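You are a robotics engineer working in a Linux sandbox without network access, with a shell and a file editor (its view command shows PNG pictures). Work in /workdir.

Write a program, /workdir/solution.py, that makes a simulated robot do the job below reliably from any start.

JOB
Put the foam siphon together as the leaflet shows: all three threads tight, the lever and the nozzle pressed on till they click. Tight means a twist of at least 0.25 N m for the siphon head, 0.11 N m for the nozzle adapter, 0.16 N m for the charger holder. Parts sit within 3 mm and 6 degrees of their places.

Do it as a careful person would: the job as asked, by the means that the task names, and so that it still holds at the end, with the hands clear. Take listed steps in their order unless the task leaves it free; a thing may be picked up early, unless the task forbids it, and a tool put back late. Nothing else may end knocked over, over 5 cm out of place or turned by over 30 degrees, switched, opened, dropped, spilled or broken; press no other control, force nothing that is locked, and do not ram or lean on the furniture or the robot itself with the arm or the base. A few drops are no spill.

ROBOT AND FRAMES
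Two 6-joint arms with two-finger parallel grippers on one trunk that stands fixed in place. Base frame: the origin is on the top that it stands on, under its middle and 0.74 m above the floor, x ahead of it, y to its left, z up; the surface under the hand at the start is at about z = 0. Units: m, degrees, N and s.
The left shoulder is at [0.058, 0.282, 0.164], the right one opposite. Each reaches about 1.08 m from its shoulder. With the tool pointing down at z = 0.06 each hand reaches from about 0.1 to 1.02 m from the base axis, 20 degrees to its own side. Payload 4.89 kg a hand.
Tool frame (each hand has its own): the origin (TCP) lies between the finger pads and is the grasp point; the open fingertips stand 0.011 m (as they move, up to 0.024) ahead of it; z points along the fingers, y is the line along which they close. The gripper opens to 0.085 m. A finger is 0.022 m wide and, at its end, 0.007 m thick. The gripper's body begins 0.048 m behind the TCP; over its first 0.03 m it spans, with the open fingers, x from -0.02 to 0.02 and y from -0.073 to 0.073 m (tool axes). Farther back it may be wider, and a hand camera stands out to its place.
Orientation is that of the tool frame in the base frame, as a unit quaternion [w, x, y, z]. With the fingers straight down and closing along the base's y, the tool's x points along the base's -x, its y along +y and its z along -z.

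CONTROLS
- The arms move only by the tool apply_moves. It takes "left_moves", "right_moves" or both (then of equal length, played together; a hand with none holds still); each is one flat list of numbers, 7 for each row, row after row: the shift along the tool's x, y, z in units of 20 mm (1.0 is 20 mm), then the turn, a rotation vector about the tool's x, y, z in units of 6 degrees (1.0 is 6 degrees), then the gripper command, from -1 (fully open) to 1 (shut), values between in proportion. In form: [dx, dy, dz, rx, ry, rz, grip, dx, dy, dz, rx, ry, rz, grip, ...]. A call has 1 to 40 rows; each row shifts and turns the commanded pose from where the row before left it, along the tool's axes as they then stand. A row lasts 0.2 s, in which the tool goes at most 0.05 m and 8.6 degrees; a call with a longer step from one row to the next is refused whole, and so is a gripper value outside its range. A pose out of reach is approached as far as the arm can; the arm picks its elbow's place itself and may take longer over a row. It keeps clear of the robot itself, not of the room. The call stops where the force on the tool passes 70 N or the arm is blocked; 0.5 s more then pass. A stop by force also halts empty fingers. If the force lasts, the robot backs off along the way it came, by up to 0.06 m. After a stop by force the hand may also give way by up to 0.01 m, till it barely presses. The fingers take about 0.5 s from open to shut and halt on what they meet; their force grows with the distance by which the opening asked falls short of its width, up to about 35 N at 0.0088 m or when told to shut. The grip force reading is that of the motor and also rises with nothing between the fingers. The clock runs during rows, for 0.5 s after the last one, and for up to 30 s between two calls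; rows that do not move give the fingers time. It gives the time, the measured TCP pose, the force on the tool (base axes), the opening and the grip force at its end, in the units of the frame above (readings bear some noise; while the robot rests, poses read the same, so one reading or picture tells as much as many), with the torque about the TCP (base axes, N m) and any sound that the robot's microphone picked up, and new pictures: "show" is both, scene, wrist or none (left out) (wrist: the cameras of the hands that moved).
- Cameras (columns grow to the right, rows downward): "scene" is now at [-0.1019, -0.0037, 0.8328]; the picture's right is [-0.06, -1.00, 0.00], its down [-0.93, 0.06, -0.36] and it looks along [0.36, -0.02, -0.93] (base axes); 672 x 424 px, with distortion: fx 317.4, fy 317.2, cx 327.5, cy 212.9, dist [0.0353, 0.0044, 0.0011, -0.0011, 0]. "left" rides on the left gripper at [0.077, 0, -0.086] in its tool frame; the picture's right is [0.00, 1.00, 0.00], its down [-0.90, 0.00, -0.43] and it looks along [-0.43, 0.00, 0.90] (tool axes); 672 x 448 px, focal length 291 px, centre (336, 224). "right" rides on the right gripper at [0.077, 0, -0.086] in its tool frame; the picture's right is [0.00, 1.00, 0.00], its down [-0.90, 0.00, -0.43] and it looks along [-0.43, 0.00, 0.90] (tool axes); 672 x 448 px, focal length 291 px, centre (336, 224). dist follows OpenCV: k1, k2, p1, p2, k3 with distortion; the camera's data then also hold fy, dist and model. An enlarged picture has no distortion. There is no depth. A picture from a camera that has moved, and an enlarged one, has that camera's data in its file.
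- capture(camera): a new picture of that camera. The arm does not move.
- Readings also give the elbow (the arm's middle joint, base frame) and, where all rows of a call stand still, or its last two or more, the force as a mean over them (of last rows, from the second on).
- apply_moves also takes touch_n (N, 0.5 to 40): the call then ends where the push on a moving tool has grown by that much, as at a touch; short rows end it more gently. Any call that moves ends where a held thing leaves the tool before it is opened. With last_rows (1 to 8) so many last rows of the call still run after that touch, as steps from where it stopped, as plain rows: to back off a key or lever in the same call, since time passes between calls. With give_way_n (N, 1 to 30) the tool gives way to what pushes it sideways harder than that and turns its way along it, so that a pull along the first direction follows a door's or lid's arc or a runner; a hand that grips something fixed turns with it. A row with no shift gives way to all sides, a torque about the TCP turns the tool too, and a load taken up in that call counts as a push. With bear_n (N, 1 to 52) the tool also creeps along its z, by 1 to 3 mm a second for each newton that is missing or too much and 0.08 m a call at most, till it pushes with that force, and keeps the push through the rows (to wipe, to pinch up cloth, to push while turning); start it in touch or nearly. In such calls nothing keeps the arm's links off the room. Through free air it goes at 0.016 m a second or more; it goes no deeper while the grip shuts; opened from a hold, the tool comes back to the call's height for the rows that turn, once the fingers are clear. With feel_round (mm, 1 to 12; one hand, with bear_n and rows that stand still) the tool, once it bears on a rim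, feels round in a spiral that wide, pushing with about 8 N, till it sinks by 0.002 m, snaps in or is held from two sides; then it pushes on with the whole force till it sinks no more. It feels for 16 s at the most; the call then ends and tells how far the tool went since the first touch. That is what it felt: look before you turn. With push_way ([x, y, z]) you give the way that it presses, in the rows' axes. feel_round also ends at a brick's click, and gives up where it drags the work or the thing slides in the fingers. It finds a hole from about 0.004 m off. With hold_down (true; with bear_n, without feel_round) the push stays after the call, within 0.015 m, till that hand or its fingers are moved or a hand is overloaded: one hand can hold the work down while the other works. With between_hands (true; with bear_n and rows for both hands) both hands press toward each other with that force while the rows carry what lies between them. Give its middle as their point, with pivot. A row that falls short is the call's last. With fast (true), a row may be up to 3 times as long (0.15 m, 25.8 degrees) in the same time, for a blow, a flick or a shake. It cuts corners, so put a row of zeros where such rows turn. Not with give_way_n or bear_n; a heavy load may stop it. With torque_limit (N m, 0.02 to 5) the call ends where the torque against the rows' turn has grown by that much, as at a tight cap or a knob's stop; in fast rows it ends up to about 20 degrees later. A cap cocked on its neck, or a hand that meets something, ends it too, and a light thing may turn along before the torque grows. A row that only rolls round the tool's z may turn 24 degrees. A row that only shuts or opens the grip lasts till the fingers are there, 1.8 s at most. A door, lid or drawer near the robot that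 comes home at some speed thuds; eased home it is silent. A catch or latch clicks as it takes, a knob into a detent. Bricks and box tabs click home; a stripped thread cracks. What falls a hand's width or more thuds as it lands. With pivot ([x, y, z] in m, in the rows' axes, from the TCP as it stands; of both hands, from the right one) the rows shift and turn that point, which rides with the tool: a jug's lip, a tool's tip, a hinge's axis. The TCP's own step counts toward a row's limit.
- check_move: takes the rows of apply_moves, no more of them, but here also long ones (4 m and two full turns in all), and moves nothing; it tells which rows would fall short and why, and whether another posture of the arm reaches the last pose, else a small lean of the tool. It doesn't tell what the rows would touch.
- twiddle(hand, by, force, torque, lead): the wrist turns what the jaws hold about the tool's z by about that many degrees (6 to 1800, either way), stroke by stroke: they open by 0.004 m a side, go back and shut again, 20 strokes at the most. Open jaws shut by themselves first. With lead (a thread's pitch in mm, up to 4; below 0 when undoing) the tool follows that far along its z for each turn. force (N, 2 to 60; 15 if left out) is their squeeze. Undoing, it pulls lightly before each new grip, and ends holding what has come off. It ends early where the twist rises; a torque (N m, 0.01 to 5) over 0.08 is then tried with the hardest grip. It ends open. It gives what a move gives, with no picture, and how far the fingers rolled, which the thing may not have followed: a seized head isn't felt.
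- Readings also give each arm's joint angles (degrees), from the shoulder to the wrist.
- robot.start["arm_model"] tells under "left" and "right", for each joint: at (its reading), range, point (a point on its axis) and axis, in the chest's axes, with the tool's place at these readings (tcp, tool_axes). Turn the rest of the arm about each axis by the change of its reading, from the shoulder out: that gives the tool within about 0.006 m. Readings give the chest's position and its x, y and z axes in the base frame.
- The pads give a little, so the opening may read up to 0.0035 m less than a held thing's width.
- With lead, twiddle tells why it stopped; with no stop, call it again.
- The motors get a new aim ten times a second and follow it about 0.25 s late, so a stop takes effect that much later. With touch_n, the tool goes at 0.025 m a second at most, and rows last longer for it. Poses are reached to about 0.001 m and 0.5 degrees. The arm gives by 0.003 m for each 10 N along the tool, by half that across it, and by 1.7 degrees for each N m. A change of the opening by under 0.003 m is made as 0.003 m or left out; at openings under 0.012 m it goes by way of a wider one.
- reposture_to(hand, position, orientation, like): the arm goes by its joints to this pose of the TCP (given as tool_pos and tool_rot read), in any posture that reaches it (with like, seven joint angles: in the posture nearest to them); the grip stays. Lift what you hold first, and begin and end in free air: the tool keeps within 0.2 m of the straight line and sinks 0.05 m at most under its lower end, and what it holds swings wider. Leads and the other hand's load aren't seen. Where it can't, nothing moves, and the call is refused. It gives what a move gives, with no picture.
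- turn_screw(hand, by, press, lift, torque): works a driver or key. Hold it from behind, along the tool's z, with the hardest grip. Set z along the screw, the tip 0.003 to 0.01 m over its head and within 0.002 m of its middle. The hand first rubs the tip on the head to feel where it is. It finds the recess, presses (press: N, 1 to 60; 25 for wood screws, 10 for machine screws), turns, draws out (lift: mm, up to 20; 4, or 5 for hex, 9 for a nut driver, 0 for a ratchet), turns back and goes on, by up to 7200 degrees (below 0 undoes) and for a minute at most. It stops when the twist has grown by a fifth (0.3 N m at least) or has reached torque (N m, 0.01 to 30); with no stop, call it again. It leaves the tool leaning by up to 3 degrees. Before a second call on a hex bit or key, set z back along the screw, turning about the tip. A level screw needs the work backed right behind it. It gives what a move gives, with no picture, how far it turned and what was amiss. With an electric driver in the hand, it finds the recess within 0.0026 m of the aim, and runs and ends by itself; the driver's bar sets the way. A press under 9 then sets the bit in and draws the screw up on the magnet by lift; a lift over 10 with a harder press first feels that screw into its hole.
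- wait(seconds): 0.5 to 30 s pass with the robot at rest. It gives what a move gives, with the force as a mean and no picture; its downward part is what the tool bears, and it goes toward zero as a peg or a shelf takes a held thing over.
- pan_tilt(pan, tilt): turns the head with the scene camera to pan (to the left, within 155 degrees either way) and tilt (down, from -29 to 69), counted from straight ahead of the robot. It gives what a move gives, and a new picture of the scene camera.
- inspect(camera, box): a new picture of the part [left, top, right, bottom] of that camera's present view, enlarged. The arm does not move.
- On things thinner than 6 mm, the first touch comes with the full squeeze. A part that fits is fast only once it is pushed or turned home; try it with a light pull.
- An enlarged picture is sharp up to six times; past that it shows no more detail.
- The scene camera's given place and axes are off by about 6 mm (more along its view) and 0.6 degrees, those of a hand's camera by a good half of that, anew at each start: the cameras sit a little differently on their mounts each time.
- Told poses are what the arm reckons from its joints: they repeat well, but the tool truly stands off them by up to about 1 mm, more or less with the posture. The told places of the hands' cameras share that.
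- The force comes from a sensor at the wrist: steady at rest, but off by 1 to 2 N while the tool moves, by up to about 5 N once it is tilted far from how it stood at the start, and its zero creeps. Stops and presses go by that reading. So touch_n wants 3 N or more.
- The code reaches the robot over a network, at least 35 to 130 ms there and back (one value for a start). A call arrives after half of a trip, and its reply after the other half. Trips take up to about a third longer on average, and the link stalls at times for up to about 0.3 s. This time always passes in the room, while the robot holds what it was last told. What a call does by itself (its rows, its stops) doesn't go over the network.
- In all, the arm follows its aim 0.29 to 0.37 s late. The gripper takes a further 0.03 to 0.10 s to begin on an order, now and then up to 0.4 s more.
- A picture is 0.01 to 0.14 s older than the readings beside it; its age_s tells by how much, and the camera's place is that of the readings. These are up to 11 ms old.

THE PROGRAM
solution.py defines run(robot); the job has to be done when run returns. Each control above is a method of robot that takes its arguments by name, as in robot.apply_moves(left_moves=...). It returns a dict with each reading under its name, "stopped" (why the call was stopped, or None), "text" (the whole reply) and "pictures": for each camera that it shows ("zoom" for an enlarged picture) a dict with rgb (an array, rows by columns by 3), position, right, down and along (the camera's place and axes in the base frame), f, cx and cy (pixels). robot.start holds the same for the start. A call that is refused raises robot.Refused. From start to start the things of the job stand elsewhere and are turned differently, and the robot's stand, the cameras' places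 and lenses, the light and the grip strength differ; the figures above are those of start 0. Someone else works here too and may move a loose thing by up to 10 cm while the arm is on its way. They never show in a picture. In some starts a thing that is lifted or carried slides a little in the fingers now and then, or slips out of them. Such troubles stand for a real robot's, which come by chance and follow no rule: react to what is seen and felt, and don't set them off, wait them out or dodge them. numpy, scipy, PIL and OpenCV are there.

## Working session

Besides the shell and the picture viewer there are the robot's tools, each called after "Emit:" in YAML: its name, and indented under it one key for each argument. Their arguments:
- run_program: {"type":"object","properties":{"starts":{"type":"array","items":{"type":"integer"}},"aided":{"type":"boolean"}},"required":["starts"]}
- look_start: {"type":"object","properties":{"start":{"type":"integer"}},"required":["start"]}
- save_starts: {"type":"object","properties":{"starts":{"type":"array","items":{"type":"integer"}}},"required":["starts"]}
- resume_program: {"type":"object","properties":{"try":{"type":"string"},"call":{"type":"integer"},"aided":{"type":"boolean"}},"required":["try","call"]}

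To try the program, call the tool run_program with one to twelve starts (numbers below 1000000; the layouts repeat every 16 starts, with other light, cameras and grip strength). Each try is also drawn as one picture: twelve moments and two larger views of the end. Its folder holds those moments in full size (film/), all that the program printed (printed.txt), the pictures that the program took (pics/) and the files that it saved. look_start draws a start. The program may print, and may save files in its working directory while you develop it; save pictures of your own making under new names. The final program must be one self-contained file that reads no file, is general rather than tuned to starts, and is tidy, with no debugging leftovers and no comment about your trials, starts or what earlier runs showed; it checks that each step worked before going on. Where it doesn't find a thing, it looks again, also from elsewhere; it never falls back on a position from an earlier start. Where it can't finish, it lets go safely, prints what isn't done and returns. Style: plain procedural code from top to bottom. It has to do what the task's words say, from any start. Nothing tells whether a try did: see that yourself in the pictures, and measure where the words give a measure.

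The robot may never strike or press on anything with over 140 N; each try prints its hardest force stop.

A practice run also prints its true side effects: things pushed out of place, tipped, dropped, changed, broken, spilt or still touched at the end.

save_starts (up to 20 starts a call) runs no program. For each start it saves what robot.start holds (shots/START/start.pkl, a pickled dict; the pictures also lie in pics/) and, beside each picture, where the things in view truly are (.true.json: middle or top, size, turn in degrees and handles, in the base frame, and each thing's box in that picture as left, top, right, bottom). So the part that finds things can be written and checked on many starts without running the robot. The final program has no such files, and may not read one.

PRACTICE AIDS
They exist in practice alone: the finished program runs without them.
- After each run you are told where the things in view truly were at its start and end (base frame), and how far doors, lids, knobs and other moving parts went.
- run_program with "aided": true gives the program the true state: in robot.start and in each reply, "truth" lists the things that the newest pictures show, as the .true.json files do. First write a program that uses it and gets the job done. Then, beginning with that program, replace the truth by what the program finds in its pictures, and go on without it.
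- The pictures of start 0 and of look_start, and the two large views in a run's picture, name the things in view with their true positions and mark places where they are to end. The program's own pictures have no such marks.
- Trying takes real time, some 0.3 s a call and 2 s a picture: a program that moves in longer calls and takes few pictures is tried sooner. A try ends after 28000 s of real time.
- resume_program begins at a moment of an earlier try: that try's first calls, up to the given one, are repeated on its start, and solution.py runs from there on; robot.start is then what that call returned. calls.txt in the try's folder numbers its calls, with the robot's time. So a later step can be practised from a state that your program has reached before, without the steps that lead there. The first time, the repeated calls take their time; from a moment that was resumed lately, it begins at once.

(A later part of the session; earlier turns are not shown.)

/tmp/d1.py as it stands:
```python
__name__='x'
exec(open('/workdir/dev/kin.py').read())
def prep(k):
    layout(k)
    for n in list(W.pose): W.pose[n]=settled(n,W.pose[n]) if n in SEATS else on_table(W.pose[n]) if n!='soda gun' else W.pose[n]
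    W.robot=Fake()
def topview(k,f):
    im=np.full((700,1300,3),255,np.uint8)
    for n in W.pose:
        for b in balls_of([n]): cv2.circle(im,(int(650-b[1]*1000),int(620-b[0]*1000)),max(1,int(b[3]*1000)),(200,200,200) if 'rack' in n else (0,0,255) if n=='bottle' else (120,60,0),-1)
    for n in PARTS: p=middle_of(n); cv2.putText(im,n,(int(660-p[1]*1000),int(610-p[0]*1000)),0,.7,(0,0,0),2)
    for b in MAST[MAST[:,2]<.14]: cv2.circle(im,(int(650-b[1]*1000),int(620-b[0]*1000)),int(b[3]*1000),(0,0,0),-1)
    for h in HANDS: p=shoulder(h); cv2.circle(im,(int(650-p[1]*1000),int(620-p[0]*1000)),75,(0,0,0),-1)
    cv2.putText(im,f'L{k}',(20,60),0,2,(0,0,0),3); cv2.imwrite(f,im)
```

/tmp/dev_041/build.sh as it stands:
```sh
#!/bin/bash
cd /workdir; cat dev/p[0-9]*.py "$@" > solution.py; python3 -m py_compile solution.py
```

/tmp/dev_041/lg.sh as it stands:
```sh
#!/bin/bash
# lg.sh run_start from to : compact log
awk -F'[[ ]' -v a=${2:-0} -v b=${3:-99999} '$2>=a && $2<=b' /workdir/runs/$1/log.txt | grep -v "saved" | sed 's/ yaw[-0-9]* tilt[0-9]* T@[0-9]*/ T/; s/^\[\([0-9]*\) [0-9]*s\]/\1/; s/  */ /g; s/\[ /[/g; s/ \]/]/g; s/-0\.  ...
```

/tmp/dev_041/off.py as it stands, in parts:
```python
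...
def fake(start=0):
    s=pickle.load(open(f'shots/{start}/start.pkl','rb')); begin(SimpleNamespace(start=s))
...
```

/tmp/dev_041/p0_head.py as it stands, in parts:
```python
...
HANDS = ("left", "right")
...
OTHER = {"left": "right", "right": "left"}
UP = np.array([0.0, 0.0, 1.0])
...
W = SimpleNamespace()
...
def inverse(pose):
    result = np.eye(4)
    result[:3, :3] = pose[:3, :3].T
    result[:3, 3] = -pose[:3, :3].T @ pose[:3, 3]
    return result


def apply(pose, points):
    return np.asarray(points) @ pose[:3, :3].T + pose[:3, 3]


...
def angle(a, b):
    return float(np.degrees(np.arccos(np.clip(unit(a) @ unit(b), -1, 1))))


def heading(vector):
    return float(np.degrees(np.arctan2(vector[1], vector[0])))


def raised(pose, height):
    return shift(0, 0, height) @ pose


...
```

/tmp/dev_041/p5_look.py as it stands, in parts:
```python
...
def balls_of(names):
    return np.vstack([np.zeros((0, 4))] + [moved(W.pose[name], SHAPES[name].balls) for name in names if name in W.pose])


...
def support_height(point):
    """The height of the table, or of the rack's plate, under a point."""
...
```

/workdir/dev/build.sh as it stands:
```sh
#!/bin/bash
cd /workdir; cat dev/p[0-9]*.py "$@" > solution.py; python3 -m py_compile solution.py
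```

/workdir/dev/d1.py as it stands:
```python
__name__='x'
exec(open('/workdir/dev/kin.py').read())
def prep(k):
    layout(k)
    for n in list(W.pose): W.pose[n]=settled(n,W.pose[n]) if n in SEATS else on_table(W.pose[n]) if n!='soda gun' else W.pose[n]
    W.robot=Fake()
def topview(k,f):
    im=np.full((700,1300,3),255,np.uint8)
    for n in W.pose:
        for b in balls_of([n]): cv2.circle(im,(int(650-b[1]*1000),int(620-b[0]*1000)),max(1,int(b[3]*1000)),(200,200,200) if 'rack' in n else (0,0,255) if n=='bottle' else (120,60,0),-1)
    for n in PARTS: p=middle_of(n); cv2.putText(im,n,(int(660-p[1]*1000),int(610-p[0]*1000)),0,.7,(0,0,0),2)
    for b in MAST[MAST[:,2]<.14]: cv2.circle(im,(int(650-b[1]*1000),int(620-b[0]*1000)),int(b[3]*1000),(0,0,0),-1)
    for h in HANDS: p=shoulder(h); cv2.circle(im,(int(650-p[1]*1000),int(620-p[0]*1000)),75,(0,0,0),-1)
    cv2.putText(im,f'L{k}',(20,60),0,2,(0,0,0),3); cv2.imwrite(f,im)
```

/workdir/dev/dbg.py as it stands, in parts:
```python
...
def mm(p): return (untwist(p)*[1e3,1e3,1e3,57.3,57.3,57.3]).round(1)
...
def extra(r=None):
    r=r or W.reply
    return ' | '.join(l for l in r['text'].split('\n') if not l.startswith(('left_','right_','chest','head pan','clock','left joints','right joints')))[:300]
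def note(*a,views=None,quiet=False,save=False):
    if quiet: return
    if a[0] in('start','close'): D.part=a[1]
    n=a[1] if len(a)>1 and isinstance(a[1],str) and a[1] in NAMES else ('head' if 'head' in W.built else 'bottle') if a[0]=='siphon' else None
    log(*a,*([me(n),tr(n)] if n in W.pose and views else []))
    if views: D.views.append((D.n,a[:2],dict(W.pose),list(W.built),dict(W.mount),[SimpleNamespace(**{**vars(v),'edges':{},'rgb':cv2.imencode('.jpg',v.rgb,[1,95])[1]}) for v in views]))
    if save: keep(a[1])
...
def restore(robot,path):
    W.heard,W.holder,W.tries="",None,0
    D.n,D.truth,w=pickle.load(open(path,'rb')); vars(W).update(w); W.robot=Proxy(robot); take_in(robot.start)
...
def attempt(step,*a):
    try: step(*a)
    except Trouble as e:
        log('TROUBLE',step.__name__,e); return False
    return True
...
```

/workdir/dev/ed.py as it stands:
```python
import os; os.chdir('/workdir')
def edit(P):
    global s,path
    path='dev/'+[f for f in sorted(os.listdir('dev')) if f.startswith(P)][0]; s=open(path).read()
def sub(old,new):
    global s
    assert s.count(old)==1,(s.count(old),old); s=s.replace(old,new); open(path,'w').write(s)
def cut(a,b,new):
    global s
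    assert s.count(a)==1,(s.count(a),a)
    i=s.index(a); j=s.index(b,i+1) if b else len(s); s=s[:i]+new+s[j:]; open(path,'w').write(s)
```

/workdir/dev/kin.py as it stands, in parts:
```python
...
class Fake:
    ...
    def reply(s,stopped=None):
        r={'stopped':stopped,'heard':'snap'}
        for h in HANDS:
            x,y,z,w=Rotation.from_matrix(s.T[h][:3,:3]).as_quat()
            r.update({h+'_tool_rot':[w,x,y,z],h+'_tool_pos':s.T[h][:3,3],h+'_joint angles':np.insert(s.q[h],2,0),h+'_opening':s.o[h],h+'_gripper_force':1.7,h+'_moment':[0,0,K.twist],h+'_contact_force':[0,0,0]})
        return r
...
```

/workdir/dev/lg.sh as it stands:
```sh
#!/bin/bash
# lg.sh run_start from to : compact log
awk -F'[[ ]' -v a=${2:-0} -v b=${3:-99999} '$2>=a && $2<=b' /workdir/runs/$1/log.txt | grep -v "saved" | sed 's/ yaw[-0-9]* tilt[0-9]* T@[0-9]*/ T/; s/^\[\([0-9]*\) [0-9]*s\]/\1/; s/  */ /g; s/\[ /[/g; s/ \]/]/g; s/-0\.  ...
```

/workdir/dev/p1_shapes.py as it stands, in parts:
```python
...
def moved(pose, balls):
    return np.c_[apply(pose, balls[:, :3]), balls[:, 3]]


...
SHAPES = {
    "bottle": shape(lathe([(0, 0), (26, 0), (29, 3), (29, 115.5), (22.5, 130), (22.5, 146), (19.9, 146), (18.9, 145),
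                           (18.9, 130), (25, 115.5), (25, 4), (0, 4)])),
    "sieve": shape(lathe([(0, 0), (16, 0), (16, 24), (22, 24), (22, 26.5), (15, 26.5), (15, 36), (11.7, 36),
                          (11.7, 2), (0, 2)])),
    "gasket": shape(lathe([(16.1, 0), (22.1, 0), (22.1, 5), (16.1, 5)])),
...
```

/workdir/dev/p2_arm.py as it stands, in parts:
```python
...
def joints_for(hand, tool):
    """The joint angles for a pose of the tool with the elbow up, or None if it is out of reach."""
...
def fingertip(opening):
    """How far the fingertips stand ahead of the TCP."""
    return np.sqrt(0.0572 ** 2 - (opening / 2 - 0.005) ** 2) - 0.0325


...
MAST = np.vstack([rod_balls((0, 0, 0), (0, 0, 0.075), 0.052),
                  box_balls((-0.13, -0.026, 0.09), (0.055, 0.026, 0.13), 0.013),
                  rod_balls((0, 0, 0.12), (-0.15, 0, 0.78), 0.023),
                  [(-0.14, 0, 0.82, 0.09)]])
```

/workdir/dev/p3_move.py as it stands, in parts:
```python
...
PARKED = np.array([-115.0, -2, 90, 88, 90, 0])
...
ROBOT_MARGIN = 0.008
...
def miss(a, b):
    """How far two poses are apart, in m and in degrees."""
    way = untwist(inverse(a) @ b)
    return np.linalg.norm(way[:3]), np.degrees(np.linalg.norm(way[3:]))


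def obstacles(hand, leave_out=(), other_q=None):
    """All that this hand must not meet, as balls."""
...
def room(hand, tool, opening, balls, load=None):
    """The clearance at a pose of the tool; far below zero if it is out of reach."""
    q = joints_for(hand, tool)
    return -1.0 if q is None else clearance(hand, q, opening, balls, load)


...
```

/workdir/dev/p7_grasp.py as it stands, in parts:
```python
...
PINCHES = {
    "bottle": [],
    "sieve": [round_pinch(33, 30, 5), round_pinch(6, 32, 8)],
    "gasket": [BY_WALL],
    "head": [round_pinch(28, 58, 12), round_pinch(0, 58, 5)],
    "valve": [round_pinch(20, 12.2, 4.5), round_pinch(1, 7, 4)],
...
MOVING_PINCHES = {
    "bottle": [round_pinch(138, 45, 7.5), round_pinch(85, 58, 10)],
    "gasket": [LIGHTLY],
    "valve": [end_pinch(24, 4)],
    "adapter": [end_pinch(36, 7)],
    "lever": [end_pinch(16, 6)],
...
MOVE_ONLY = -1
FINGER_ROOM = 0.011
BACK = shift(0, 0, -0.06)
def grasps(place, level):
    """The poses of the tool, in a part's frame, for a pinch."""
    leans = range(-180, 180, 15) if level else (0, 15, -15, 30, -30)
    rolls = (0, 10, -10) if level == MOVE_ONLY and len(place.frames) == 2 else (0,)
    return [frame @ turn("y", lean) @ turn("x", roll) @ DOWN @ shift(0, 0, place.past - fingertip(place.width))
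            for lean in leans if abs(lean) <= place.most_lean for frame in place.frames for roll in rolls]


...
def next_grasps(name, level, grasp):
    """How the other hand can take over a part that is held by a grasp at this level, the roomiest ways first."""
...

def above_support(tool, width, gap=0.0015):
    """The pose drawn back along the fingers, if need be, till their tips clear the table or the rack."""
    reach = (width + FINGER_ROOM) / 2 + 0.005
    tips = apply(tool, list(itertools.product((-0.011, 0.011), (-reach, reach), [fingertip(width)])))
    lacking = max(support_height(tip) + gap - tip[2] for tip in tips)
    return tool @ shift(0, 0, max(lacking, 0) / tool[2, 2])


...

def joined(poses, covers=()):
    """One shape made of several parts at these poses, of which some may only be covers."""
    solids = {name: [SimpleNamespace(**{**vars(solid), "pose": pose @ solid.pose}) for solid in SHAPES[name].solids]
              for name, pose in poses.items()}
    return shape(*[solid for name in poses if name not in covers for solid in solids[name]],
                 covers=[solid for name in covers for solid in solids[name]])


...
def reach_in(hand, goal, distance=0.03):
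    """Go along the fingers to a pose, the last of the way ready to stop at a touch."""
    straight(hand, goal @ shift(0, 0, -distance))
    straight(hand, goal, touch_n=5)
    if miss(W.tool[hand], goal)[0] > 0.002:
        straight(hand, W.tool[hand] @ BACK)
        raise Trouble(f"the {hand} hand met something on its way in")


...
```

Emit:
run_program:
  starts: [0,1,2,3,4,5]
  aided: true

```text
start 0: the program ran to its end; ended at 1439 s after 667 calls; force stops 0; side effects: none; picture: runs/044_start0/film.png
truly, at the start (base frame, m): siphon bottle middle [0.295, 0.043, 0.073], turned -170.0 degrees; infusion sieve middle [0.38, 0.203, 0.018], turned -84.0 degrees; head gasket middle [0.24, 0.15, 0.023], turned 90.0 degrees; piston valve middle [0.178, 0.19, 0.012], turned 179.0 degrees; gas charger middle [0.144, -0.162, 0.033], turned 38.0 degrees; siphon head middle [0.087, 0.148, 0.028], turned 38.0 degrees; nozzle adapter middle [0.205, -0.216, 0.011], turned 28.0 degrees; siphon lever middle [0.406, 0.116, 0.008], turned -36.0 degrees; charger holder middle [0.161, 0.053, 0.015], turned -117.0 degrees; foam nozzle middle [0.111, -0.018, 0.008], turned 63.0 degrees; siphon leaflet middle [0.587, 0.032, 0.133], turned -90.0 degrees; gun valve middle [0.347, -0.401, 0.029], turned 90.0 degrees
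truly, at the end (base frame, m): siphon bottle middle [0.291, 0.042, 0.073], turned -175.0 degrees; infusion sieve middle [0.291, 0.042, 0.14], turned -110.0 degrees; head gasket middle [0.291, 0.042, 0.15], turned -12.0 degrees; piston valve middle [0.276, 0.044, 0.18], turned 135.0 degrees; siphon head middle [0.291, 0.042, 0.162], turned -7.0 degrees; nozzle adapter middle [0.276, 0.044, 0.189], turned 156.0 degrees; siphon lever middle [0.284, 0.004, 0.169], turned -6.0 degrees; charger holder middle [0.306, 0.04, 0.21], turned 124.0 degrees; foam nozzle middle [0.276, 0.044, 0.218], turned -118.0 degrees
calls 667 real 2120

start 1: the program ran to its end; ended at 766 s after 328 calls; force stops 0; side effects: none; picture: runs/044_start1/film.png
truly, at the start (base frame, m): siphon bottle middle [0.324, 0.107, 0.073], turned -35.0 degrees; infusion sieve middle [0.413, 0.099, 0.018], turned -95.0 degrees; head gasket middle [0.248, 0.212, 0.023], turned 98.0 degrees; piston valve middle [0.126, 0.272, 0.012], turned -165.0 degrees; gas charger middle [0.401, 0.204, 0.033], turned 72.0 degrees; siphon head middle [0.257, 0.423, 0.028], turned -50.0 degrees; nozzle adapter middle [0.055, 0.072, 0.011], turned -172.0 degrees; siphon lever middle [0.196, -0.121, 0.006], turned 122.0 degrees; charger holder middle [0.131, 0.087, 0.015], turned -27.0 degrees; foam nozzle middle [0.401, -0.177, 0.008], turned 123.0 degrees; siphon leaflet middle [0.588, 0.215, 0.133], turned -100.0 degrees; charger rack middle [0.302, -0.065, 0.019], turned -79.0 degrees; sieve rack middle [0.281, 0.263, 0.017], turned -82.0 degrees
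truly, at the end (base frame, m): siphon bottle middle [0.324, 0.107, 0.073], turned -35.0 degrees; infusion sieve middle [0.324, 0.106, 0.14], turned -74.0 degrees; head gasket middle [0.324, 0.107, 0.157], turned 107.0 degrees; piston valve middle [0.126, 0.272, 0.012], turned -165.0 degrees; gas charger middle [0.401, 0.204, 0.033], turned 72.0 degrees; siphon head middle [0.257, 0.423, 0.028], turned -50.0 degrees; nozzle adapter middle [0.055, 0.072, 0.011], turned -172.0 degrees; siphon lever middle [0.196, -0.121, 0.006], turned 122.0 degrees; charger holder middle [0.131, 0.087, 0.015], turned -27.0 degrees; foam nozzle middle [0.401, -0.177, 0.008], turned 123.0 degrees
Not done: gasket, head, valve, adapter, lever, charger, holder, nozzle
calls 328 real 664

start 2: the program ran to its end; ended at 772 s after 329 calls; force stops 0; side effects: none; picture: runs/044_start2/film.png
truly, at the start (base frame, m): siphon bottle middle [0.308, 0.015, 0.073], turned 38.0 degrees; infusion sieve middle [0.088, 0.142, 0.018], turned -42.0 degrees; head gasket middle [0.221, 0.162, 0.023], turned 94.0 degrees; gas charger middle [0.154, 0.007, 0.033], turned -37.0 degrees; siphon head middle [-0.005, 0.213, 0.028], turned 9.0 degrees; nozzle adapter middle [0.088, -0.035, 0.011], turned -100.0 degrees; siphon lever middle [0.219, 0.077, 0.008], turned -85.0 degrees; charger holder middle [0.083, -0.107, 0.015], turned -89.0 degrees; foam nozzle middle [0.366, -0.129, 0.008], turned -40.0 degrees; siphon leaflet middle [0.535, 0.144, 0.133], turned -83.0 degrees; gun valve middle [0.297, -0.401, 0.029], turned 90.0 degrees; gun valve middle [0.297, -0.449, 0.029], turned 90.0 degrees; gun valve middle [0.252, -0.401, 0.029], turned 90.0 degrees; gun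 valve middle [0.252, -0.449, 0.029], turned 90.0 degrees; soda gun leaflet middle [0.529, -0.64, 0.133], turned -90.0 degrees; gun valve middle [0.207, -0.401, 0.029], turned 90.0 degrees
truly, at the end (base frame, m): siphon bottle middle [0.308, 0.014, 0.073], turned 27.0 degrees; infusion sieve middle [0.308, 0.014, 0.14], turned -80.0 degrees; head gasket middle [0.308, 0.014, 0.15], turned 23.0 degrees; piston valve middle [0.296, 0.024, 0.18], turned 163.0 degrees; gas charger middle [0.154, 0.007, 0.033], turned -37.0 degrees; siphon head middle [0.308, 0.014, 0.162], turned -38.0 degrees; nozzle adapter middle [0.094, -0.029, 0.01], turned -35.0 degrees; siphon lever middle [0.219, 0.077, 0.008], turned -85.0 degrees; charger holder middle [0.083, -0.107, 0.015], turned -89.0 degrees; foam nozzle middle [0.366, -0.129, 0.008], turned -40.0 degrees
Not done: adapter, lever, charger, holder, nozzle
calls 329 real 878

start 3: the program ran to its end; ended at 1554 s after 727 calls; force stops 0; side effects: none; picture: runs/044_start3/film.png
truly, at the start (base frame, m): siphon bottle middle [0.125, 0.1, 0.073], turned -168.0 degrees; infusion sieve middle [0.13, 0.295, 0.018], turned 37.0 degrees; head gasket middle [0.249, 0.277, 0.023], turned 96.0 degrees; gas charger middle [0.216, 0.182, 0.033], turned 176.0 degrees; siphon head middle [0.399, 0.172, 0.028], turned 87.0 degrees; nozzle adapter middle [0.217, -0.178, 0.011], turned -90.0 degrees; siphon lever middle [0.391, -0.149, 0.008], turned 33.0 degrees; charger holder middle [0.228, 0.095, 0.015], turned -78.0 degrees; foam nozzle middle [0.312, 0.077, 0.008], turned -11.0 degrees; siphon leaflet middle [0.562, 0.093, 0.133], turned -92.0 degrees; charger rack middle [0.302, -0.037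, 0.019], turned -89.0 degrees; gun valve middle [0.347, -0.301, 0.029], turned 90.0 degrees
truly, at the end (base frame, m): siphon bottle middle [0.298, 0.138, 0.073], turned -166.0 degrees; siphon head middle [0.298, 0.138, 0.162], turned 52.0 degrees; nozzle adapter middle [0.289, 0.126, 0.189], turned 83.0 degrees; siphon lever middle [0.327, 0.111, 0.169], turned 53.0 degrees; charger holder middle [0.308, 0.149, 0.21], turned 170.0 degrees; foam nozzle middle [0.289, 0.126, 0.218], turned -100.0 degrees
calls 727 real 2071

start 4: the program ran to its end; ended at 1397 s after 665 calls; force stops 0; side effects: none; picture: runs/044_start4/film.png
truly, at the start (base frame, m): siphon bottle middle [0.297, 0.049, 0.073], turned 14.0 degrees; infusion sieve middle [0.158, -0.071, 0.018], turned -141.0 degrees; head gasket middle [0.23, 0.144, 0.023], turned 88.0 degrees; piston valve middle [0.323, -0.015, 0.012], turned -67.0 degrees; gas charger middle [0.08, -0.245, 0.033], turned -94.0 degrees; siphon head middle [0.142, 0.287, 0.028], turned -141.0 degrees; nozzle adapter middle [0.198, -0.257, 0.011], turned 59.0 degrees; siphon lever middle [0.345, -0.067, 0.016], turned -121.0 degrees; charger holder middle [0.403, -0.168, 0.023], turned -134.0 degrees; foam nozzle middle [0.177, 0.056, 0.008], turned 108.0 degrees; siphon leaflet middle [0.571, 0.148, 0.133], turned -99.0 degrees; gun valve middle [0.348, -0.401, 0.029], turned 90.0 degrees; gun valve middle [0.348, -0.449, 0.029], turned 90.0 degrees; gun valve middle [0.303, -0.401, 0.029], turned 90.0 degrees; gun valve middle [0.303, -0.449, 0.029], turned 90.0 degrees; soda gun leaflet middle [0.579, -0.64, 0.133], turned -90.0 degrees
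truly, at the end (base frame, m): siphon bottle middle [0.295, 0.049, 0.073], turned 13.0 degrees; infusion sieve middle [0.294, 0.049, 0.14], turned -163.0 degrees; head gasket middle [0.295, 0.049, 0.15], turned 111.0 degrees; piston valve middle [0.31, 0.046, 0.18], turned -70.0 degrees; gas charger middle [0.28, 0.052, 0.2], turned -55.0 degrees; siphon head middle [0.295, 0.049, 0.162], turned 168.0 degrees; nozzle adapter middle [0.309, 0.046, 0.189], turned -119.0 degrees; siphon lever middle [0.305, 0.087, 0.169], turned 168.0 degrees; charger holder middle [0.28, 0.052, 0.21], turned 140.0 degrees; foam nozzle middle [0.309, 0.046, 0.218], turned -119.0 degrees
calls 665 real 1994

start 5: the program ran to its end; ended at 1265 s after 630 calls; force stops 0; side effects: none; picture: runs/044_start5/film.png
truly, at the start (base frame, m): siphon bottle middle [0.384, -0.08, 0.073], turned -28.0 degrees; infusion sieve middle [0.159, 0.126, 0.018], turned 176.0 degrees; head gasket middle [0.267, 0.126, 0.023], turned 74.0 degrees; piston valve middle [0.318, 0.219, 0.02], turned 33.0 degrees; gas charger middle [0.159, -0.116, 0.041], turned 47.0 degrees; siphon head middle [0.025, 0.223, 0.028], turned 179.0 degrees; nozzle adapter middle [0.292, -0.238, 0.011], turned -161.0 degrees; siphon lever middle [0.16, -0.219, 0.008], turned -10.0 degrees; charger holder middle [0.253, -0.058, 0.023], turned 99.0 degrees; foam nozzle middle [0.244, -0.173, 0.014], turned -27.0 degrees; soda gun leaflet middle [0.579, -0.64, 0.133], turned -90.0 degrees; siphon leaflet middle [0.576, 0.057, 0.133], turned -98.0 degrees; gun valve middle [0.347, -0.449, 0.029], turned 90.0 degrees; gun valve middle [0.347, -0.401, 0.029], turned 90.0 degrees; gun valve middle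 [0.302, -0.449, 0.029], turned 90.0 degrees; gun valve middle [0.302, -0.401, 0.029], turned 90.0 degrees
truly, at the end (base frame, m): siphon bottle middle [0.383, -0.08, 0.073], turned -34.0 degrees; infusion sieve middle [0.384, -0.08, 0.14], turned 129.0 degrees; head gasket middle [0.383, -0.08, 0.15], turned 42.0 degrees; piston valve middle [0.389, -0.094, 0.18], turned 47.0 degrees; siphon head middle [0.383, -0.08, 0.162], turned 110.0 degrees; nozzle adapter middle [0.389, -0.094, 0.189], turned -178.0 degrees; siphon lever middle [0.421, -0.07, 0.169], turned 109.0 degrees; charger holder middle [0.378, -0.066, 0.21], turned 57.0 degrees; foam nozzle middle [0.389, -0.094, 0.218], turned -29.0 degrees
calls 630 real 1915
```

```bash
cd /workdir; W=150 dev/lg.sh 044_start1 60 200 | head -50; echo ======; W=150 dev/lg.sh 044_start2 200 400 | grep -A60 "start adapter 0" | head -42
```

```text
60 siphon 2 0.49 [0 0.4 -0.3 -0.2 -0.2 0] [324.1 107.1 73] T[324 107 73] yaw-35 tilt0
61 load sieve 0.54 0.55 [0 0 -0.1 -0.1 0.2 0] [350.9 138.9 213.5] T[351 139 214] yaw-75 tilt0
65 in sieve [0.2 0 122.1 0.2 -0.1 -0.1]
71 siphon 2 0.64 [-0.1 0.2 -0.2 -0.2 -0.4 0] [323.9 107.3 73] T[324 107 73] yaw-35 tilt0
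71 seat sieve [0.45 0.45] [0.2 -0.4 -0.4 0.2 0 0] [323.9 107.3 140] T[324 107 140] yaw-75 tilt0
71 start gasket 0
77 close gasket [0.82 0.82 0.82 0.82 0.82 0.53 0.52] [247.8 212.4 22.5] T[248 212 23] yaw98 tilt0
77 way right -1 0 44
80 hover gasket 0.65 [0.1 0 0.3 0.1 -0.1 0] [247.8 212.4 22.5] T[248 212 23] yaw98 tilt0
83 light 0.0432 2.7 0.044
85 light 0.043480000000000005 0.8 0.044
87 load gasket 0.24 0.7 [0.3 0 4.1 0.1 -0.9 0] [248 212.6 83.1] T[248 212 79] yaw99 tilt0
90 laid gasket [0.18 0.14 0]
97 close gasket [0.8 0.8 0.8 0.8 0.8 0.8 0.8] [180.6 139.4 2.5] T[180 139 3] yaw113 tilt0
97 way right 0 0 10
100 hover gasket 0.71 [0 -0.5 0.1 0.1 -0.1 0] [180.6 139.4 2.5] T[180 139 3] yaw113 tilt0
106 load gasket 0.73 0.76 [1.6 0.1 0 0.4 -1.5 -4.8] [180.6 138.4 62.3] T[181 138 62] yaw113 tilt0
106 plan gasket right 140 False
108 siphon 1 0.59 [0.3 -0.5 0 0 0.2 0] [324.2 106.8 73] T[324 107 73] yaw-35 tilt0
112 siphon 2 0.54 [0.1 -0.1 0.5 0.2 0.1 0] [324.4 106.6 73] T[324 107 73] yaw-35 tilt0
113 load gasket 0.74 0.77 [0.3 0 0 0.2 -0.9 -0.1] [343.9 141.9 210.5] T[344 142 211] yaw107 tilt1
117 in gasket [0.4 0.1 37.3 0.1 0.2 -0.1]
120 T@120[323 107 157] T[324 107 140] yaw-75 tilt0
125 squared 0.0448 0.1
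131 squared 0.0448 0.0
137 squared 0.0451 0.2
143 siphon 2 0.6 [-0.4 0.5 -0.5 0.4 -0.2 0] [324 107.2 73] T[324 107 73] yaw-35 tilt0
143 seat gasket [0.35 0.6] [0.4 0.4 5.3 1.2 -5.1 0] [324 107.2 151] T[323 107 157] yaw106 tilt3
145 siphon 2 0.59 [0.1 -0.4 -0.4 0 -0.2 0] [324.1 106.7 73] T[324 107 73] yaw-35 tilt0
145 seat gasket [0.31 0.6] [0.6 0.4 5.5 0.2 -2.9 0] [324.1 106.7 151] T[323 107 157] yaw106 tilt3
147 siphon 2 0.66 [-0.4 0.1 0 0.1 0.1 0] [323.7 106.8 73] T[324 107 73] yaw-35 tilt0
147 seat gasket [0.37 0.8] [0.5 0.3 5.7 0.8 -2.5 0] [323.7 106.8 151] T[323 107 157] yaw106 tilt3
147 TROUBLE add_part the gasket doesn't sit in its seat
149 start gasket 1
155 close gasket [0.79 0.78 0.74 0.73 0.73 0.68 0.35] [323.5 106.5 156.7] T[323 107 157] yaw106 tilt3
155 way right -1 2 44
158 hover gasket 0.58 [0.1 0.1 0.1 0.1 0 -1.2] [323.5 106.5 156.7] T[323 107 157] yaw106 tilt3
161 light 0.0432 2.8 0.044
163 light 0.043500000000000004 0.5 0.044
165 light 0.043340000000000004 3.8 0.044
167 light 0.043840000000000004 0.5 0.044
169 light 0.043680000000000004 0.5 0.044
171 light 0.04352 0.1 0.044
172 TROUBLE add_part the fingers closed to 0.048 m on the gasket
174 start gasket 2
180 close gasket [0.77 0.77 0.76 0.74 0.7 0.39 0.28] [316.9 102.5 19.4] T[324 107 157] yaw107 tilt3
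180 TROUBLE add_part no way to take hold of the gasket
182 start gasket 3
======
273 start adapter 0
279 close adapter [0.68 0.68 0.68 0.51 0.48 0.39 0.37] [88.4 -35.3 12.1] T[88 -35 11] yaw-100 tilt90
279 way left 1 46 21
282 hover adapter 0.64 [-1.5 -0.9 -0.1 0 0 0.4] [88.4 -35.3 12.1] T[88 -35 11] yaw-100 tilt90
285 TROUBLE add_part the fingers closed to 0.000 m on the adapter
288 start adapter 1
294 close adapter [0.53 0.52 0.5 0.41 0.37 0.36 0.32] [93.5 -30.4 9.8] T[94 -29 10] yaw-35 tilt90
294 TROUBLE add_part no way to take hold of the adapter
297 start adapter 2
303 close adapter [0.77 0.77 0.76 0.6 0.6 0.54 0.37] [93.8 -29.5 10.4] T[94 -29 10] yaw-35 tilt90
303 TROUBLE add_part no way to take hold of the adapter
305 start adapter 3
311 close adapter [0.72 0.72 0.57 0.5 0.49 0.48 0.41] [93.8 -29.3 10.5] T[94 -29 10] yaw-35 tilt90
311 TROUBLE add_part no way to take hold of the adapter
313 start adapter 4
319 close adapter [0.73 0.72 0.72 0.51 0.5 0.48 0.47] [93.5 -29.6 10.1] T[94 -29 10] yaw-35 tilt90
319 TROUBLE add_part no way to take hold of the adapter
321 start adapter 5
327 close adapter [0.73 0.73 0.52 0.52 0.47 0.46 0.41] [94 -29.5 10.6] T[94 -29 10] yaw-35 tilt90
327 TROUBLE add_part no way to take hold of the adapter
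329 end ('adapter', 'lever', 'charger', 'holder', 'nozzle')
```

```bash
cd /workdir; for k in 0 3 4 5; do echo S$k; W=130 dev/lg.sh 044_start$k | grep -E "TROUBLE|felt|tight|STOP|MOVED|thud|press" | cut -c1-130; done
```

```text
S0
238 tight head 0.24 0.56
326 felt adapter [-2 0.5 41.1 -0.3 0.1 -0.9] the right tool went since the first touch: [0.0019, 0.0003, 0.0]
386 tight adapter 0.06 0.06 0.08 0.09 0.07 0.1 0.12 0.12 0.15 0.15 0.16 0.19 0.18 0.17 0.12 0.05 0.11
439 felt lever [1.6 1.1 33.8 0.1 0.2 -0.5] the left tool went since the first touch: [0.0015, 0.0008, 0.0001]
450 press 18 4.6 
451 press 30 5.8 snap
535 felt holder [1.5 1 52.8 -0.3 1.1 -0.4] the right tool went since the first touch: [0.0019, 0.0024, -0.0041]
572 tight holder 0.17 0.18 0.24 0.26 0.25 0.19 0.11 0.37
657 press 18 10.2 snap
S3
225 tight head 0.2 0.37 0.44 0.89
390 tight adapter 0.06 -0.01 0.07 0.09 0.07 0.11 0.11 0.13 0.15 0.16 0.18 0.2 0.2 0.21 0.21 0.22 0.23
447 STOP stopped in row 4 (right hand): it sank and bears again, or is held from two sides
447 felt lever [-0.1 1 33.6 0.3 0.1 -0.3] the right tool went since the first touch: [-0.0011, 0.0003, -0.0052] | stopped in row 4
458 press 18 4.6 
459 press 30 5.9 snap
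576 tight holder 0.17 0.2 0.24 0.26 0.26 0.33 0.5
632 HEARD thud
632 STOP stopped in row 10 (left hand): the held thing left the tool
633 TROUBLE take_places the nozzle has left the fingers
633 TROUBLE add_part the nozzle has to be fetched again
716 press 18 10.0 snap
S4
83 HEARD thud
227 tight head 0.21 0.3 0.34 0.35 0.88
368 tight adapter 0.1 0.07 0.1 0.14 0.12 0.16 0.1 0.17 0.19 0.2 0.21 0.24 0.19 0.23 0.21 0.16 0.13 0.15
422 felt lever [-1.5 1.1 35.3 -0.3 -0.1 -1] the right tool went since the first touch: [0.0007, -0.0016, 0.0003]
433 press 18 6.0 snap
572 tight holder 0.16 0.19 0.19 0.26 0.27 0.52
632 TROUBLE add_part no free way for the left arm
655 press 18 10.0 snap
S5
204 tight head 0.33 0.39 0.58
350 tight adapter 0.1 0.1 0.11 0.11 0.15 0.14 0.15 0.17 0.18 0.2 0.21 0.2 0.23 0.23 0.23 0.15 0.1
373 TROUBLE add_part the right hand met something on its way in
411 TROUBLE take_places no free way for the right arm
416 TROUBLE take_places no free way for the right arm
443 press 18 4.8 
444 press 30 6.0 snap
564 tight holder 0.13 0.15 0.22 0.21 0.27 0.27 0.35 0.51
594 TROUBLE take_places the right hand met something on its way in
621 press 18 10.3 snap
```

```bash
cd /workdir; W=150 dev/lg.sh 044_start5 356 420; echo ...; W=150 dev/lg.sh 044_start5 585 600; echo ==== S4; W=150 dev/lg.sh 044_start4 76 100;  W=150 dev/lg.sh 044_start4 618 640; echo; grep -h "^.*T@.*T@" runs/044_start[0-5]/log.txt | cut -c1-120; sed -n '373,374p;593,595p' runs/044_start5/calls.txt | cut -c1-200
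```

```text
356 siphon 2 0.46 [-0.2 0.1 -0.5 0 0.2 -3.3] [380.9 -81.3 162.3] T[382 -81 162] yaw112 tilt0
356 seat adapter [0.49 0.49] [0.2 -0.3 0.2 0 0.1 0] [386.5 -95.5 189.3] T[387 -95 189] yaw-177 tilt0
358 start lever 0
366 close lever [0.64 0.63 0.61 0.44 0.42 0.4 0.32] [159.6 -218.7 8] T[160 -219 8] yaw-10 tilt90
366 way right 1 15 4
370 hover lever 0.57 [0.4 -0.1 0 0 0 0.6] [159.6 -218.7 8] T[160 -219 8] yaw-10 tilt90
373 TROUBLE add_part the right hand met something on its way in
375 start lever 1
380 close lever [0.69 0.69 0.48 0.48 0.4 0.3 0.26] [159.7 -219.1 8] T[160 -219 8] yaw-10 tilt90
380 way right 1 15 4
383 hover lever 0.53 [0.5 0.4 0 0 -0.1 0.5] [159.7 -219.1 8] T[160 -219 8] yaw-10 tilt90
388 load lever 0.54 0.58 [0.7 0.6 0.3 0.5 -1.2 0.6] [159.1 -203.1 65.6] T[159 -203 66] yaw17 tilt90
392 load lever 0.49 0.59 [0.9 0.3 3.5 -0.2 -5.4 -0.7] [283.6 124.7 100] T[283 128 98] yaw-61 tilt49
394 meet lever 0.82 [-4.5 0.3 0.3 0.1 -6.4 3.2] [284.1 124.7 99.6] T[283 128 98] yaw-61 tilt49
397 load lever 0.64 0.69 [0.5 0.4 -0.2 0.3 -2.4 0.2] [348.8 18.3 106] T[348 19 107] yaw-151 tilt58
399 meet lever 0.94 [0.7 -0.6 -0.1 -0.1 0.4 0.8] [348.4 18.1 105.6] T[348 19 107] yaw-151 tilt58
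405 load lever 0.64 0.71 [0.9 -0.4 -0.2 -0.4 -2.9 0.3] [347.8 17.9 106.2] T[348 18 107] yaw-151 tilt58
405 plan lever left 0 True
407 siphon 1 0.63 [1 0.9 0 0.1 0 0.3] [381.9 -80.4 162.3] T[382 -81 162] yaw112 tilt0
411 TROUBLE take_places no free way for the right arm
411 plan lever left 0 True
412 siphon 1 0.67 [0 -0.1 0 0.1 0 0] [381.9 -80.5 162.3] T[382 -81 162] yaw112 tilt0
416 TROUBLE take_places no free way for the right arm
416 plan lever left 0 True
417 siphon 1 0.67 [0 0 0 0.1 0 0.1] [381.9 -80.5 162.3] T[382 -81 162] yaw112 tilt0
...
587 load nozzle 0.71 0.71 [0.2 0 -0.1 0 -0.1 0] [227.2 -136.1 59.2] T[228 -137 59] yaw-25 tilt72
587 plan nozzle left 240 True
589 siphon 1 0.59 [0.8 -0.3 0 0.1 0.1 -0.3] [382.9 -80.6 162.3] T[383 -81 162] yaw109 tilt0
594 TROUBLE take_places the right hand met something on its way in
594 plan nozzle left 220 True
596 siphon 1 0.61 [0 0 0 0.1 0.1 0.5] [382.9 -80.6 162.3] T[383 -81 162] yaw109 tilt0
==== S4
77 hover gasket 0.62 [-0.2 0.1 0.2 0.1 -0.1 0] [231.1 143.5 22.5] T[230 144 23] yaw88 tilt0
80 light 0.0432 2.0 0.0442
82 load gasket 0.18 0.47 [-0.4 0.3 8 1.8 -0.2 -0.2] [230.9 143.4 82.9] T[230 144 75] yaw89 tilt2
83 HEARD thud
85 laid gasket [0.18 -0.1 0]
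92 close gasket [0.05 0.05 0.04 0.04 0.04 0.04 0.02] [179.5 -99.7 2.6] T[120 -66 3] yaw90 tilt0
100 close gasket [0.07 0.07 0.06 0.06 0.05 0.05 0.03] [179.5 -99.7 2.6] T[120 -66 3] yaw90 tilt0
620 siphon 2 0.43 [1.2 1.1 0.3 0.2 -0.3 -0.6] [296.5 49.1 162.3] T[295 49 162] yaw168 tilt0
621 load nozzle 0.68 0.68 [0.1 0 0 -0.2 -0.2 0] [345.1 25.9 285.4] T[344 26 285] yaw-118 tilt0
625 in nozzle [-0.1 0.3 30.9 0.2 0.1 -0.2]
631 siphon 2 0.44 [-1.1 -0.3 0.5 -0.1 0.2 0.2] [295.4 48.8 162.3] T[295 49 162] yaw168 tilt0
631 seat nozzle [0.64 0.65] [0.1 0 -0.2 0.4 -1.6 0] [310.4 45.6 223.3] T[310 46 223] yaw-119 tilt2
632 TROUBLE add_part no free way for the left arm
638 start nozzle 1
638 plan nozzle left 0 True
640 siphon 1 0.54 [0.6 0.1 0 0.2 0.6 0.1] [296.1 48.8 162.3] T[295 49 162] yaw168 tilt0

[144 294s] T@144[295  45 151] yaw21 tilt180 T@144[295  43 140] yaw-104 tilt0
[120 245s] T@120[323 107 157] yaw106 tilt3 T@120[324 107 140] yaw-75 tilt0
[146 310s] T@146[306  15 151] yaw35 tilt0 T@146[307  15 140] yaw-68 tilt0
[143 293s] T@143[299 140 151] yaw55 tilt0 T@143[300 139 140] yaw18 tilt0
[139 288s] T@139[297  50 151] yaw112 tilt0 T@139[297  50 140] yaw-162 tilt0
[122 234s] T@122[384 -79 151] yaw48 tilt0 T@122[385 -80 140] yaw135 tilt0
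373 732.0 s apply_moves
374 739.9 s apply_moves
593 1186.4 s apply_moves
594 1188.0 s apply_moves
595 1191.1 s apply_moves
```

```bash
cd /workdir; for p in sieve gasket head valve adapter lever charger holder nozzle; do echo "== $p"; for k in 0 2 3 4 5; do grep -E "\] (in|seat) $p" runs/044_start$k/log.txt | sed -E 's/^\[[0-9]+ [0-9]+s\] //; s/ +/ /g; s/\[ /[/g; s/ \]/]/g' | awk -v p=$p '{ if ($1=="in") printf "in %s | ", $5; else { split($0,a,"]"); sub(/.*\[/,"",a[1]); sub(/.*\[/,"",a[2]); split(a[2],b," "); printf "%s: %s %s %s | ", a[1], b[1],b[2],b[3] } }'; echo; done | grep . ; done
```

```text
== sieve
in 122.5 | 0.37 0.37: -0.1 -0. -0.5 | 
in 121.8 | 0.65 0.65: -0.7 -0.5 0.7 | 
in 122.5 | 0.62 0.62: 0.7 0.3 0.5 | 
in 122.2 | 0.43 0.42: -0.1 -0.2 0.3 | 
in 122.3 | 0.44 0.44: 0.6 0.2 0.7 | 
== gasket
in 38. | 0.55 0.55: -0.1 -0. -0.1 | 
in 37.7 | 0.64 0.64: 0.1 0.1 -0.3 | 
in 38.4 | 0.65 0.65: 0. -0.1 0.3 | 
in 37.2 | 0.52 0.52: -0.3 -0. 0.4 | 
in 37.5 | 0.55 0.55: 0.3 0.1 -0.3 | 
== head
in 140.2 | 0.5 0.5: -0.2 -0.4 -1. | 0.57 0.57: -0.1 0.1 -0.4 | 
in 140.4 | 0.54 0.54: 0. 0.3 0.7 | 0.53 0.53: -0.1 0.3 0.3 | 
in 140.3 | 0.53 0.53: 0.2 -0.1 0.6 | 0.47 0.47: -0.2 0.1 0.4 | 
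in 140. | 0.46 0.46: -0.2 -0. 0.2 | 0.55 0.55: -0.1 -0.4 0.4 | 
in 139.9 | 0.47 0.47: 0.1 -0.2 0.8 | 0.55 0.55: 0.3 -0.1 0. | 
== valve
in 34. | 0.51 0.51: -0.3 -0.1 -0.9 | 
in 33.7 | 0.72 0.72: 0.1 0.3 2.2 | 
in 34. | 0.43 0.43: -0.2 -0.4 -0.8 | 
in 33.9 | 0.6 0.51: -0.1 -0.1 1.8 | 
in 33.8 | 0.44 0.44: 0.8 0.2 -0.4 | 
== adapter
in 47.6 | 0.62 0.62: -0.2 -0.2 -1.1 | 0.58 0.58: -0.1 0.3 -0.6 | 
in 41.1 | 0.61 0.61: 0. 0.2 -0.9 | 0.61 0.61: 0.1 -0.1 0.2 | 
in 40.9 | 0.52 0.52: -0. -0.1 -0.5 | 0.49 0.5: -0.3 0.5 -0.5 | 
in 40.4 | 0.43 0.44: 0.1 0. -1.2 | 0.49 0.49: 0.2 -0.3 0.2 | 
== lever
in 38.8 | 0.41 0.41: -0. 0.2 -0.2 | 0.42 0.43: -0.5 -0.5 -0.6 | 
in 38.8 | 0.49 0.46: -0.2 0.1 -0. | 0.59 0.59: -0.1 0.2 -0.3 | 
in 40.2 | 0.47 0.43: 0.2 0.5 2.2 | 0.49 0.49: 0.6 0.3 0.8 | 
in 35.1 | 0.51 0.49: 0.3 0.3 -0. | 0.53 0.53: 0.3 0.2 0.2 | 
== charger
in 33.5 | 0.59 0.59: 0.4 0.4 -1.5 | 
in 33.8 | 0.63 0.63: 0.1 0.1 0.3 | 
in 33.6 | 0.56 0.55: -0.1 -0.4 -0.4 | 
in 34.4 | 0.66 0.66: 0.2 -0.1 -1. | 
== holder
in 57. | 0.57 0.55: 0.2 -0.2 0.4 | 0.52 0.52: -0.3 -0.4 -1. | 
in 52.4 | 0.71 0.71: 0.1 -0.4 -1. | 0.61 0.61: 0.1 -0.5 -0.5 | 
in 51.9 | 0.42 0.4: -0.6 0.2 -0.1 | 0.38 0.38: -0.5 -0.1 1.1 | 
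in 52.2 | 0.47 0.47: 0.4 0.2 0. | 0.5 0.5: 0.5 0.2 -1. | 
== nozzle
in 31.1 | 0.86 0.86: 0.1 0.1 -0.2 | 0.9 0.9: -0.1 -0.2 -0.8 | 
in 31.1 | 0.78 0.78: -0.1 -0.2 0.3 | 0.91 0.91: -0.1 -0.1 0.4 | 
in 30.9 | 0.64 0.65: 0.1 -0. -0.2 | 0.56 0.56: 0. 0.3 -0.5 | 
in 32. | 0.82 0.82: 0. -0. -1. | 0.79 0.79: -0.2 -0.2 0.2 | 
```

```bash
cd /workdir; python3 - <<'EOF'
exec(open('dev/ed.py').read())
edit('p7')
sub('''    if miss(W.tool[hand], goal)[0] > 0.002:
        straight''','''    if miss(W.tool[hand], goal)[0] > 0.002:
        note("met", mm(inverse(goal) @ W.tool[hand]), W.q[hand], W.reply[hand + "_contact_force"], extra())  #D
        straight''')
EOF
cat > dev/t1.py <<'EOF'
def run1(robot):
    restore(robot,'/workdir/runs/044_start5/state_lever.pkl')
    attempt(pick_up,'lever',HANDS)
EOF
dev/build.sh dev/dbg.py dev/t1.py; grep saved runs/044_start5/log.txt | tr '\n' ' '
```

```text
[38 87s] saved bottle real 134 [39 90s] saved sieve real 136 [70 140s] saved gasket real 190 [146 275s] saved head real 307 [213 427s] saved valve real 629 [246 489s] saved adapter real 679 [359 695s] saved lever real 1069 [452 887s] saved charger real 1328 [485 950s] saved holder real 1384 [573 1127s] saved nozzle real 1725 
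```

Emit:
resume_program:
  try: "044_start5"
  call: 359
  aided: true

```text
start 5: the program ran to its end; ended at 728 s after 15 calls; force stops 0; side effects: fs lever is still touched; picture: runs/045_start5/film.png
truly, at the start (base frame, m): siphon bottle middle [0.384, -0.08, 0.073], turned -28.0 degrees; infusion sieve middle [0.159, 0.126, 0.018], turned 176.0 degrees; head gasket middle [0.267, 0.126, 0.023], turned 74.0 degrees; piston valve middle [0.318, 0.219, 0.02], turned 33.0 degrees; gas charger middle [0.159, -0.116, 0.041], turned 47.0 degrees; siphon head middle [0.025, 0.223, 0.028], turned 179.0 degrees; nozzle adapter middle [0.292, -0.238, 0.011], turned -161.0 degrees; siphon lever middle [0.16, -0.219, 0.008], turned -10.0 degrees; charger holder middle [0.253, -0.058, 0.023], turned 99.0 degrees; foam nozzle middle [0.244, -0.173, 0.014], turned -27.0 degrees; soda gun leaflet middle [0.579, -0.64, 0.133], turned -90.0 degrees; siphon leaflet middle [0.576, 0.057, 0.133], turned -98.0 degrees; gun valve middle [0.347, -0.449, 0.029], turned 90.0 degrees; gun valve middle [0.347, -0.401, 0.029], turned 90.0 degrees; gun valve middle [0.302, -0.449, 0.029], turned 90.0 degrees; gun valve middle [0.302, -0.401, 0.029], turned 90.0 degrees
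truly, at the end (base frame, m): siphon bottle middle [0.382, -0.081, 0.073], turned -34.0 degrees; piston valve middle [0.387, -0.095, 0.18], turned 49.0 degrees; gas charger middle [0.16, -0.116, 0.041], turned 48.0 degrees; nozzle adapter middle [0.387, -0.095, 0.189], turned -177.0 degrees; siphon lever middle [0.164, -0.219, 0.068], turned 1.0 degrees; charger holder middle [0.253, -0.058, 0.023], turned 99.0 degrees; charger rack middle [0.21, -0.087, 0.019], turned -60.0 degrees; gun valve middle [0.212, -0.401, 0.029], turned 90.0 degrees; gun valve middle [0.257, -0.401, 0.029], turned 90.0 degrees; gun valve middle [0.302, -0.401, 0.029], turned 90.0 degrees; gun valve middle [0.212, -0.449, 0.029], turned 90.0 degrees; valve rack middle [0.28, -0.425, 0.008], turned -90.0 degrees; gun valve middle [0.257, -0.449, 0.029], turned 90.0 degrees; gun valve middle [0.347, -0.401, 0.029], turned 90.0 degrees; gun valve middle [0.302, -0.449, 0.029], turned 90.0 degrees; gun valve middle [0.347, -0.449, 0.029], turned 90.0 degrees
calls 374 real 834
```

```bash
cd /workdir; export OMP_NUM_THREADS=1; python3 - <<'EOF'
exec(open('dev/ed.py').read())
edit('p7')
cut('def above_support(','def joined(','''def lack_of_height(tool, width, margin=0.0):
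    """How far the open fingers, widened by a margin, would dip into the table or a rack's plate."""
    across = np.array([width / 2 - margin, (width + FINGER_ROOM) / 2 + 0.006 + margin])
    tips = np.array(list(itertools.product((-0.011, 0, 0.011), [*across, *-across], fingertip(width) - np.array([0, 0.01]))))
    return max(support_height(wide) - tip[2] for tip, wide in zip(apply(tool, tips), apply(tool, tips * (1 + margin / 0.011, 1, 1))))


def above_support(tool, width, gap=0.0015):
    """The pose raised, if need be, till the fingertips clear what is under them."""
    return raised(tool, max(lack_of_height(tool, width) + gap, 0))


def ways_to_pick(name, takers):
    """Hand, level, pinch and grasp for each way to pick a part up as it lies and get it to one of the takers, the best first."""
    pose = W.pose[name]
    own = moved(pose, SHAPES[name].balls) - (0, 0, 0, 0.003)
    balls = {hand: np.vstack([obstacles(hand, [name], PARKED), own]) for hand in HANDS}
    for level, places in [(level, [place]) for level, place in enumerate(PINCHES[name])] \\
            + [(MOVE_ONLY, PINCHES[name] + MOVING_PINCHES.get(name, []))]:
        hands = HANDS if level == MOVE_ONLY else [OTHER[hand] if level % 2 else hand for hand in takers]
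        ways = []
        for place, grasp in ((place, grasp) for place in places for grasp in grasps(place, level)):
            tool = pose @ grasp
            lean = angle(tool[:3, 2], -UP)
            if lean > (62 if level == MOVE_ONLY else 48) or abs(tool[2, 1]) > (0.4 if level == 0 else 0.2):
                continue
            tool = above_support(tool, place.width)
            lift = tool[2, 3] - (pose @ grasp)[2, 3]
            for hand in hands if place.past + lift * tool[2, 2] > min(0.002, place.past - 0.0016) and lift < 0.012 else ():
                gap = min(room(hand, tool @ way, place.width + FINGER_ROOM, balls[hand]) for way in (np.eye(4), BACK))
                if gap > 0.001:
                    q = joints_for(hand, tool)
                    cost = lean + 3000 * lift + 4000 * max(lack_of_height(tool, place.width, 0.004), 0) - 8000 * min(gap, 0.004)
                    cost += 0.03 * abs(q[5]) + 0.1 * abs(q[2] - 95) + 0.02 * abs(q[0] - W.q[hand][0])
                    ways.append((cost + 12 * W.tries * W.dice.random(), hand, place, inverse(pose) @ tool))
        for _, hand, place, grasp in sorted(ways, key=lambda way: way[0]):
            if level < 1 or next_grasps(name, level, grasp):
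                yield hand, level, place, grasp


''')
EOF
cat > /tmp/d5.py <<'EOF'
exec(open('/tmp/d1.py').read())
fake(2); n,t,w=pickle.load(open('runs/044_start2/state_adapter.pkl','rb')); vars(W).update(w)
V=pickle.load(open('runs/044_start2/views.pkl','rb')); W.pose=[v for v in V if v[0]==303][0][2]
name='adapter'; pose=W.pose[name]; print(pose[:3,2])
print([(h,l,round(angle((pose@g)[:3,2],-UP)),p.width) for h,l,p,g in ways_to_pick(name,HANDS)][:10])
for h in HANDS:
  for place in PINCHES[name]+MOVING_PINCHES[name]:
    for g in grasps(place,-1):
        tool=pose@g; lean=angle(tool[:3,2],-UP)
        if lean>62 or abs(tool[2,1])>.19: continue
        tool=above_support(tool,place.width); o=place.width+FINGER_ROOM
        r=lambda b:round(1000*min(room(h,tool@w,o,b) for w in(np.eye(4),BACK)))
        far=np.array([[9,9,9,.01]])
        if r(far)>0 and r(MAST+(0,0,0,ROBOT_MARGIN))>-8: print(h,place.width,'lean',round(lean),'to',round(heading(-tool[:3,2])),'mast',r(MAST+(0,0,0,ROBOT_MARGIN)),{n:r(balls_of([n])) for n in W.pose if n!=name and r(balls_of([n]))<2})
EOF
python3 /tmp/d5.py | awk '!s[$0]++' | head -40
```

```text
[ 0.5798  0.8148 -0.0055]
[]
left 0.0208 lean 30 to 57 mast -6 {}
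left 0.0208 lean 31 to 40 mast -3 {'charger': 1}
left 0.0208 lean 46 to 46 mast 8 {'charger': -4}
left 0.0208 lean 46 to 46 mast 4 {'charger': -4}
left 0.0208 lean 46 to 46 mast -6 {'charger': -9}
left 0.0208 lean 61 to 50 mast 1 {'charger': -19}
left 0.036 lean 21 to -6 mast -7 {'charger': -4}
left 0.036 lean 34 to -35 mast 8 {'charger': -4}
left 0.036 lean 35 to -53 mast 9 {'holder': 0}
left 0.036 lean 35 to -17 mast 9 {'charger': -4}
left 0.036 lean 49 to -35 mast 9 {'charger': -4, 'holder': -6, 'head': -6}
left 0.036 lean 49 to -48 mast 8 {'holder': -6}
left 0.036 lean 50 to -22 mast 8 {'charger': -4, 'holder': 0, 'head': -5, 'valve': -2}
left 0.036 lean 34 to -35 mast 9 {'charger': -4}
left 0.036 lean 19 to -34 mast -2 {'charger': -4}
left 0.036 lean 21 to -6 mast 4 {'charger': -4}
left 0.036 lean 21 to -64 mast -3 {}
right 0.0208 lean 30 to 57 mast -6 {}
right 0.0208 lean 31 to 40 mast -3 {'charger': 1}
right 0.0208 lean 45 to 56 mast 2 {'charger': -4}
right 0.0208 lean 46 to 46 mast 8 {'charger': -4}
right 0.0208 lean 60 to 55 mast 3 {'charger': -4, 'head': -19, 'sieve': 1, 'valve': -26}
right 0.0208 lean 61 to 50 mast 2 {'charger': -5, 'head': -26, 'sieve': 0, 'valve': -26}
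right 0.0208 lean 46 to 46 mast -6 {'charger': -9}
right 0.0208 lean 60 to 55 mast -4 {'charger': -14, 'head': -25, 'sieve': -2, 'valve': -34}
right 0.0208 lean 61 to 50 mast 1 {'charger': -19, 'head': -32, 'sieve': -1, 'valve': -32}
right 0.036 lean 21 to -6 mast -7 {'charger': -4}
right 0.036 lean 34 to -35 mast 8 {'charger': -4}
right 0.036 lean 35 to -17 mast 9 {'charger': -4}
right 0.036 lean 49 to -35 mast 9 {'charger': -4, 'holder': -6}
right 0.036 lean 50 to -22 mast 8 {'charger': -4, 'holder': 0}
right 0.036 lean 34 to -35 mast 9 {'charger': -4}
right 0.036 lean 19 to -34 mast -2 {'charger': -4}
right 0.036 lean 21 to -6 mast 4 {'charger': -4}
```

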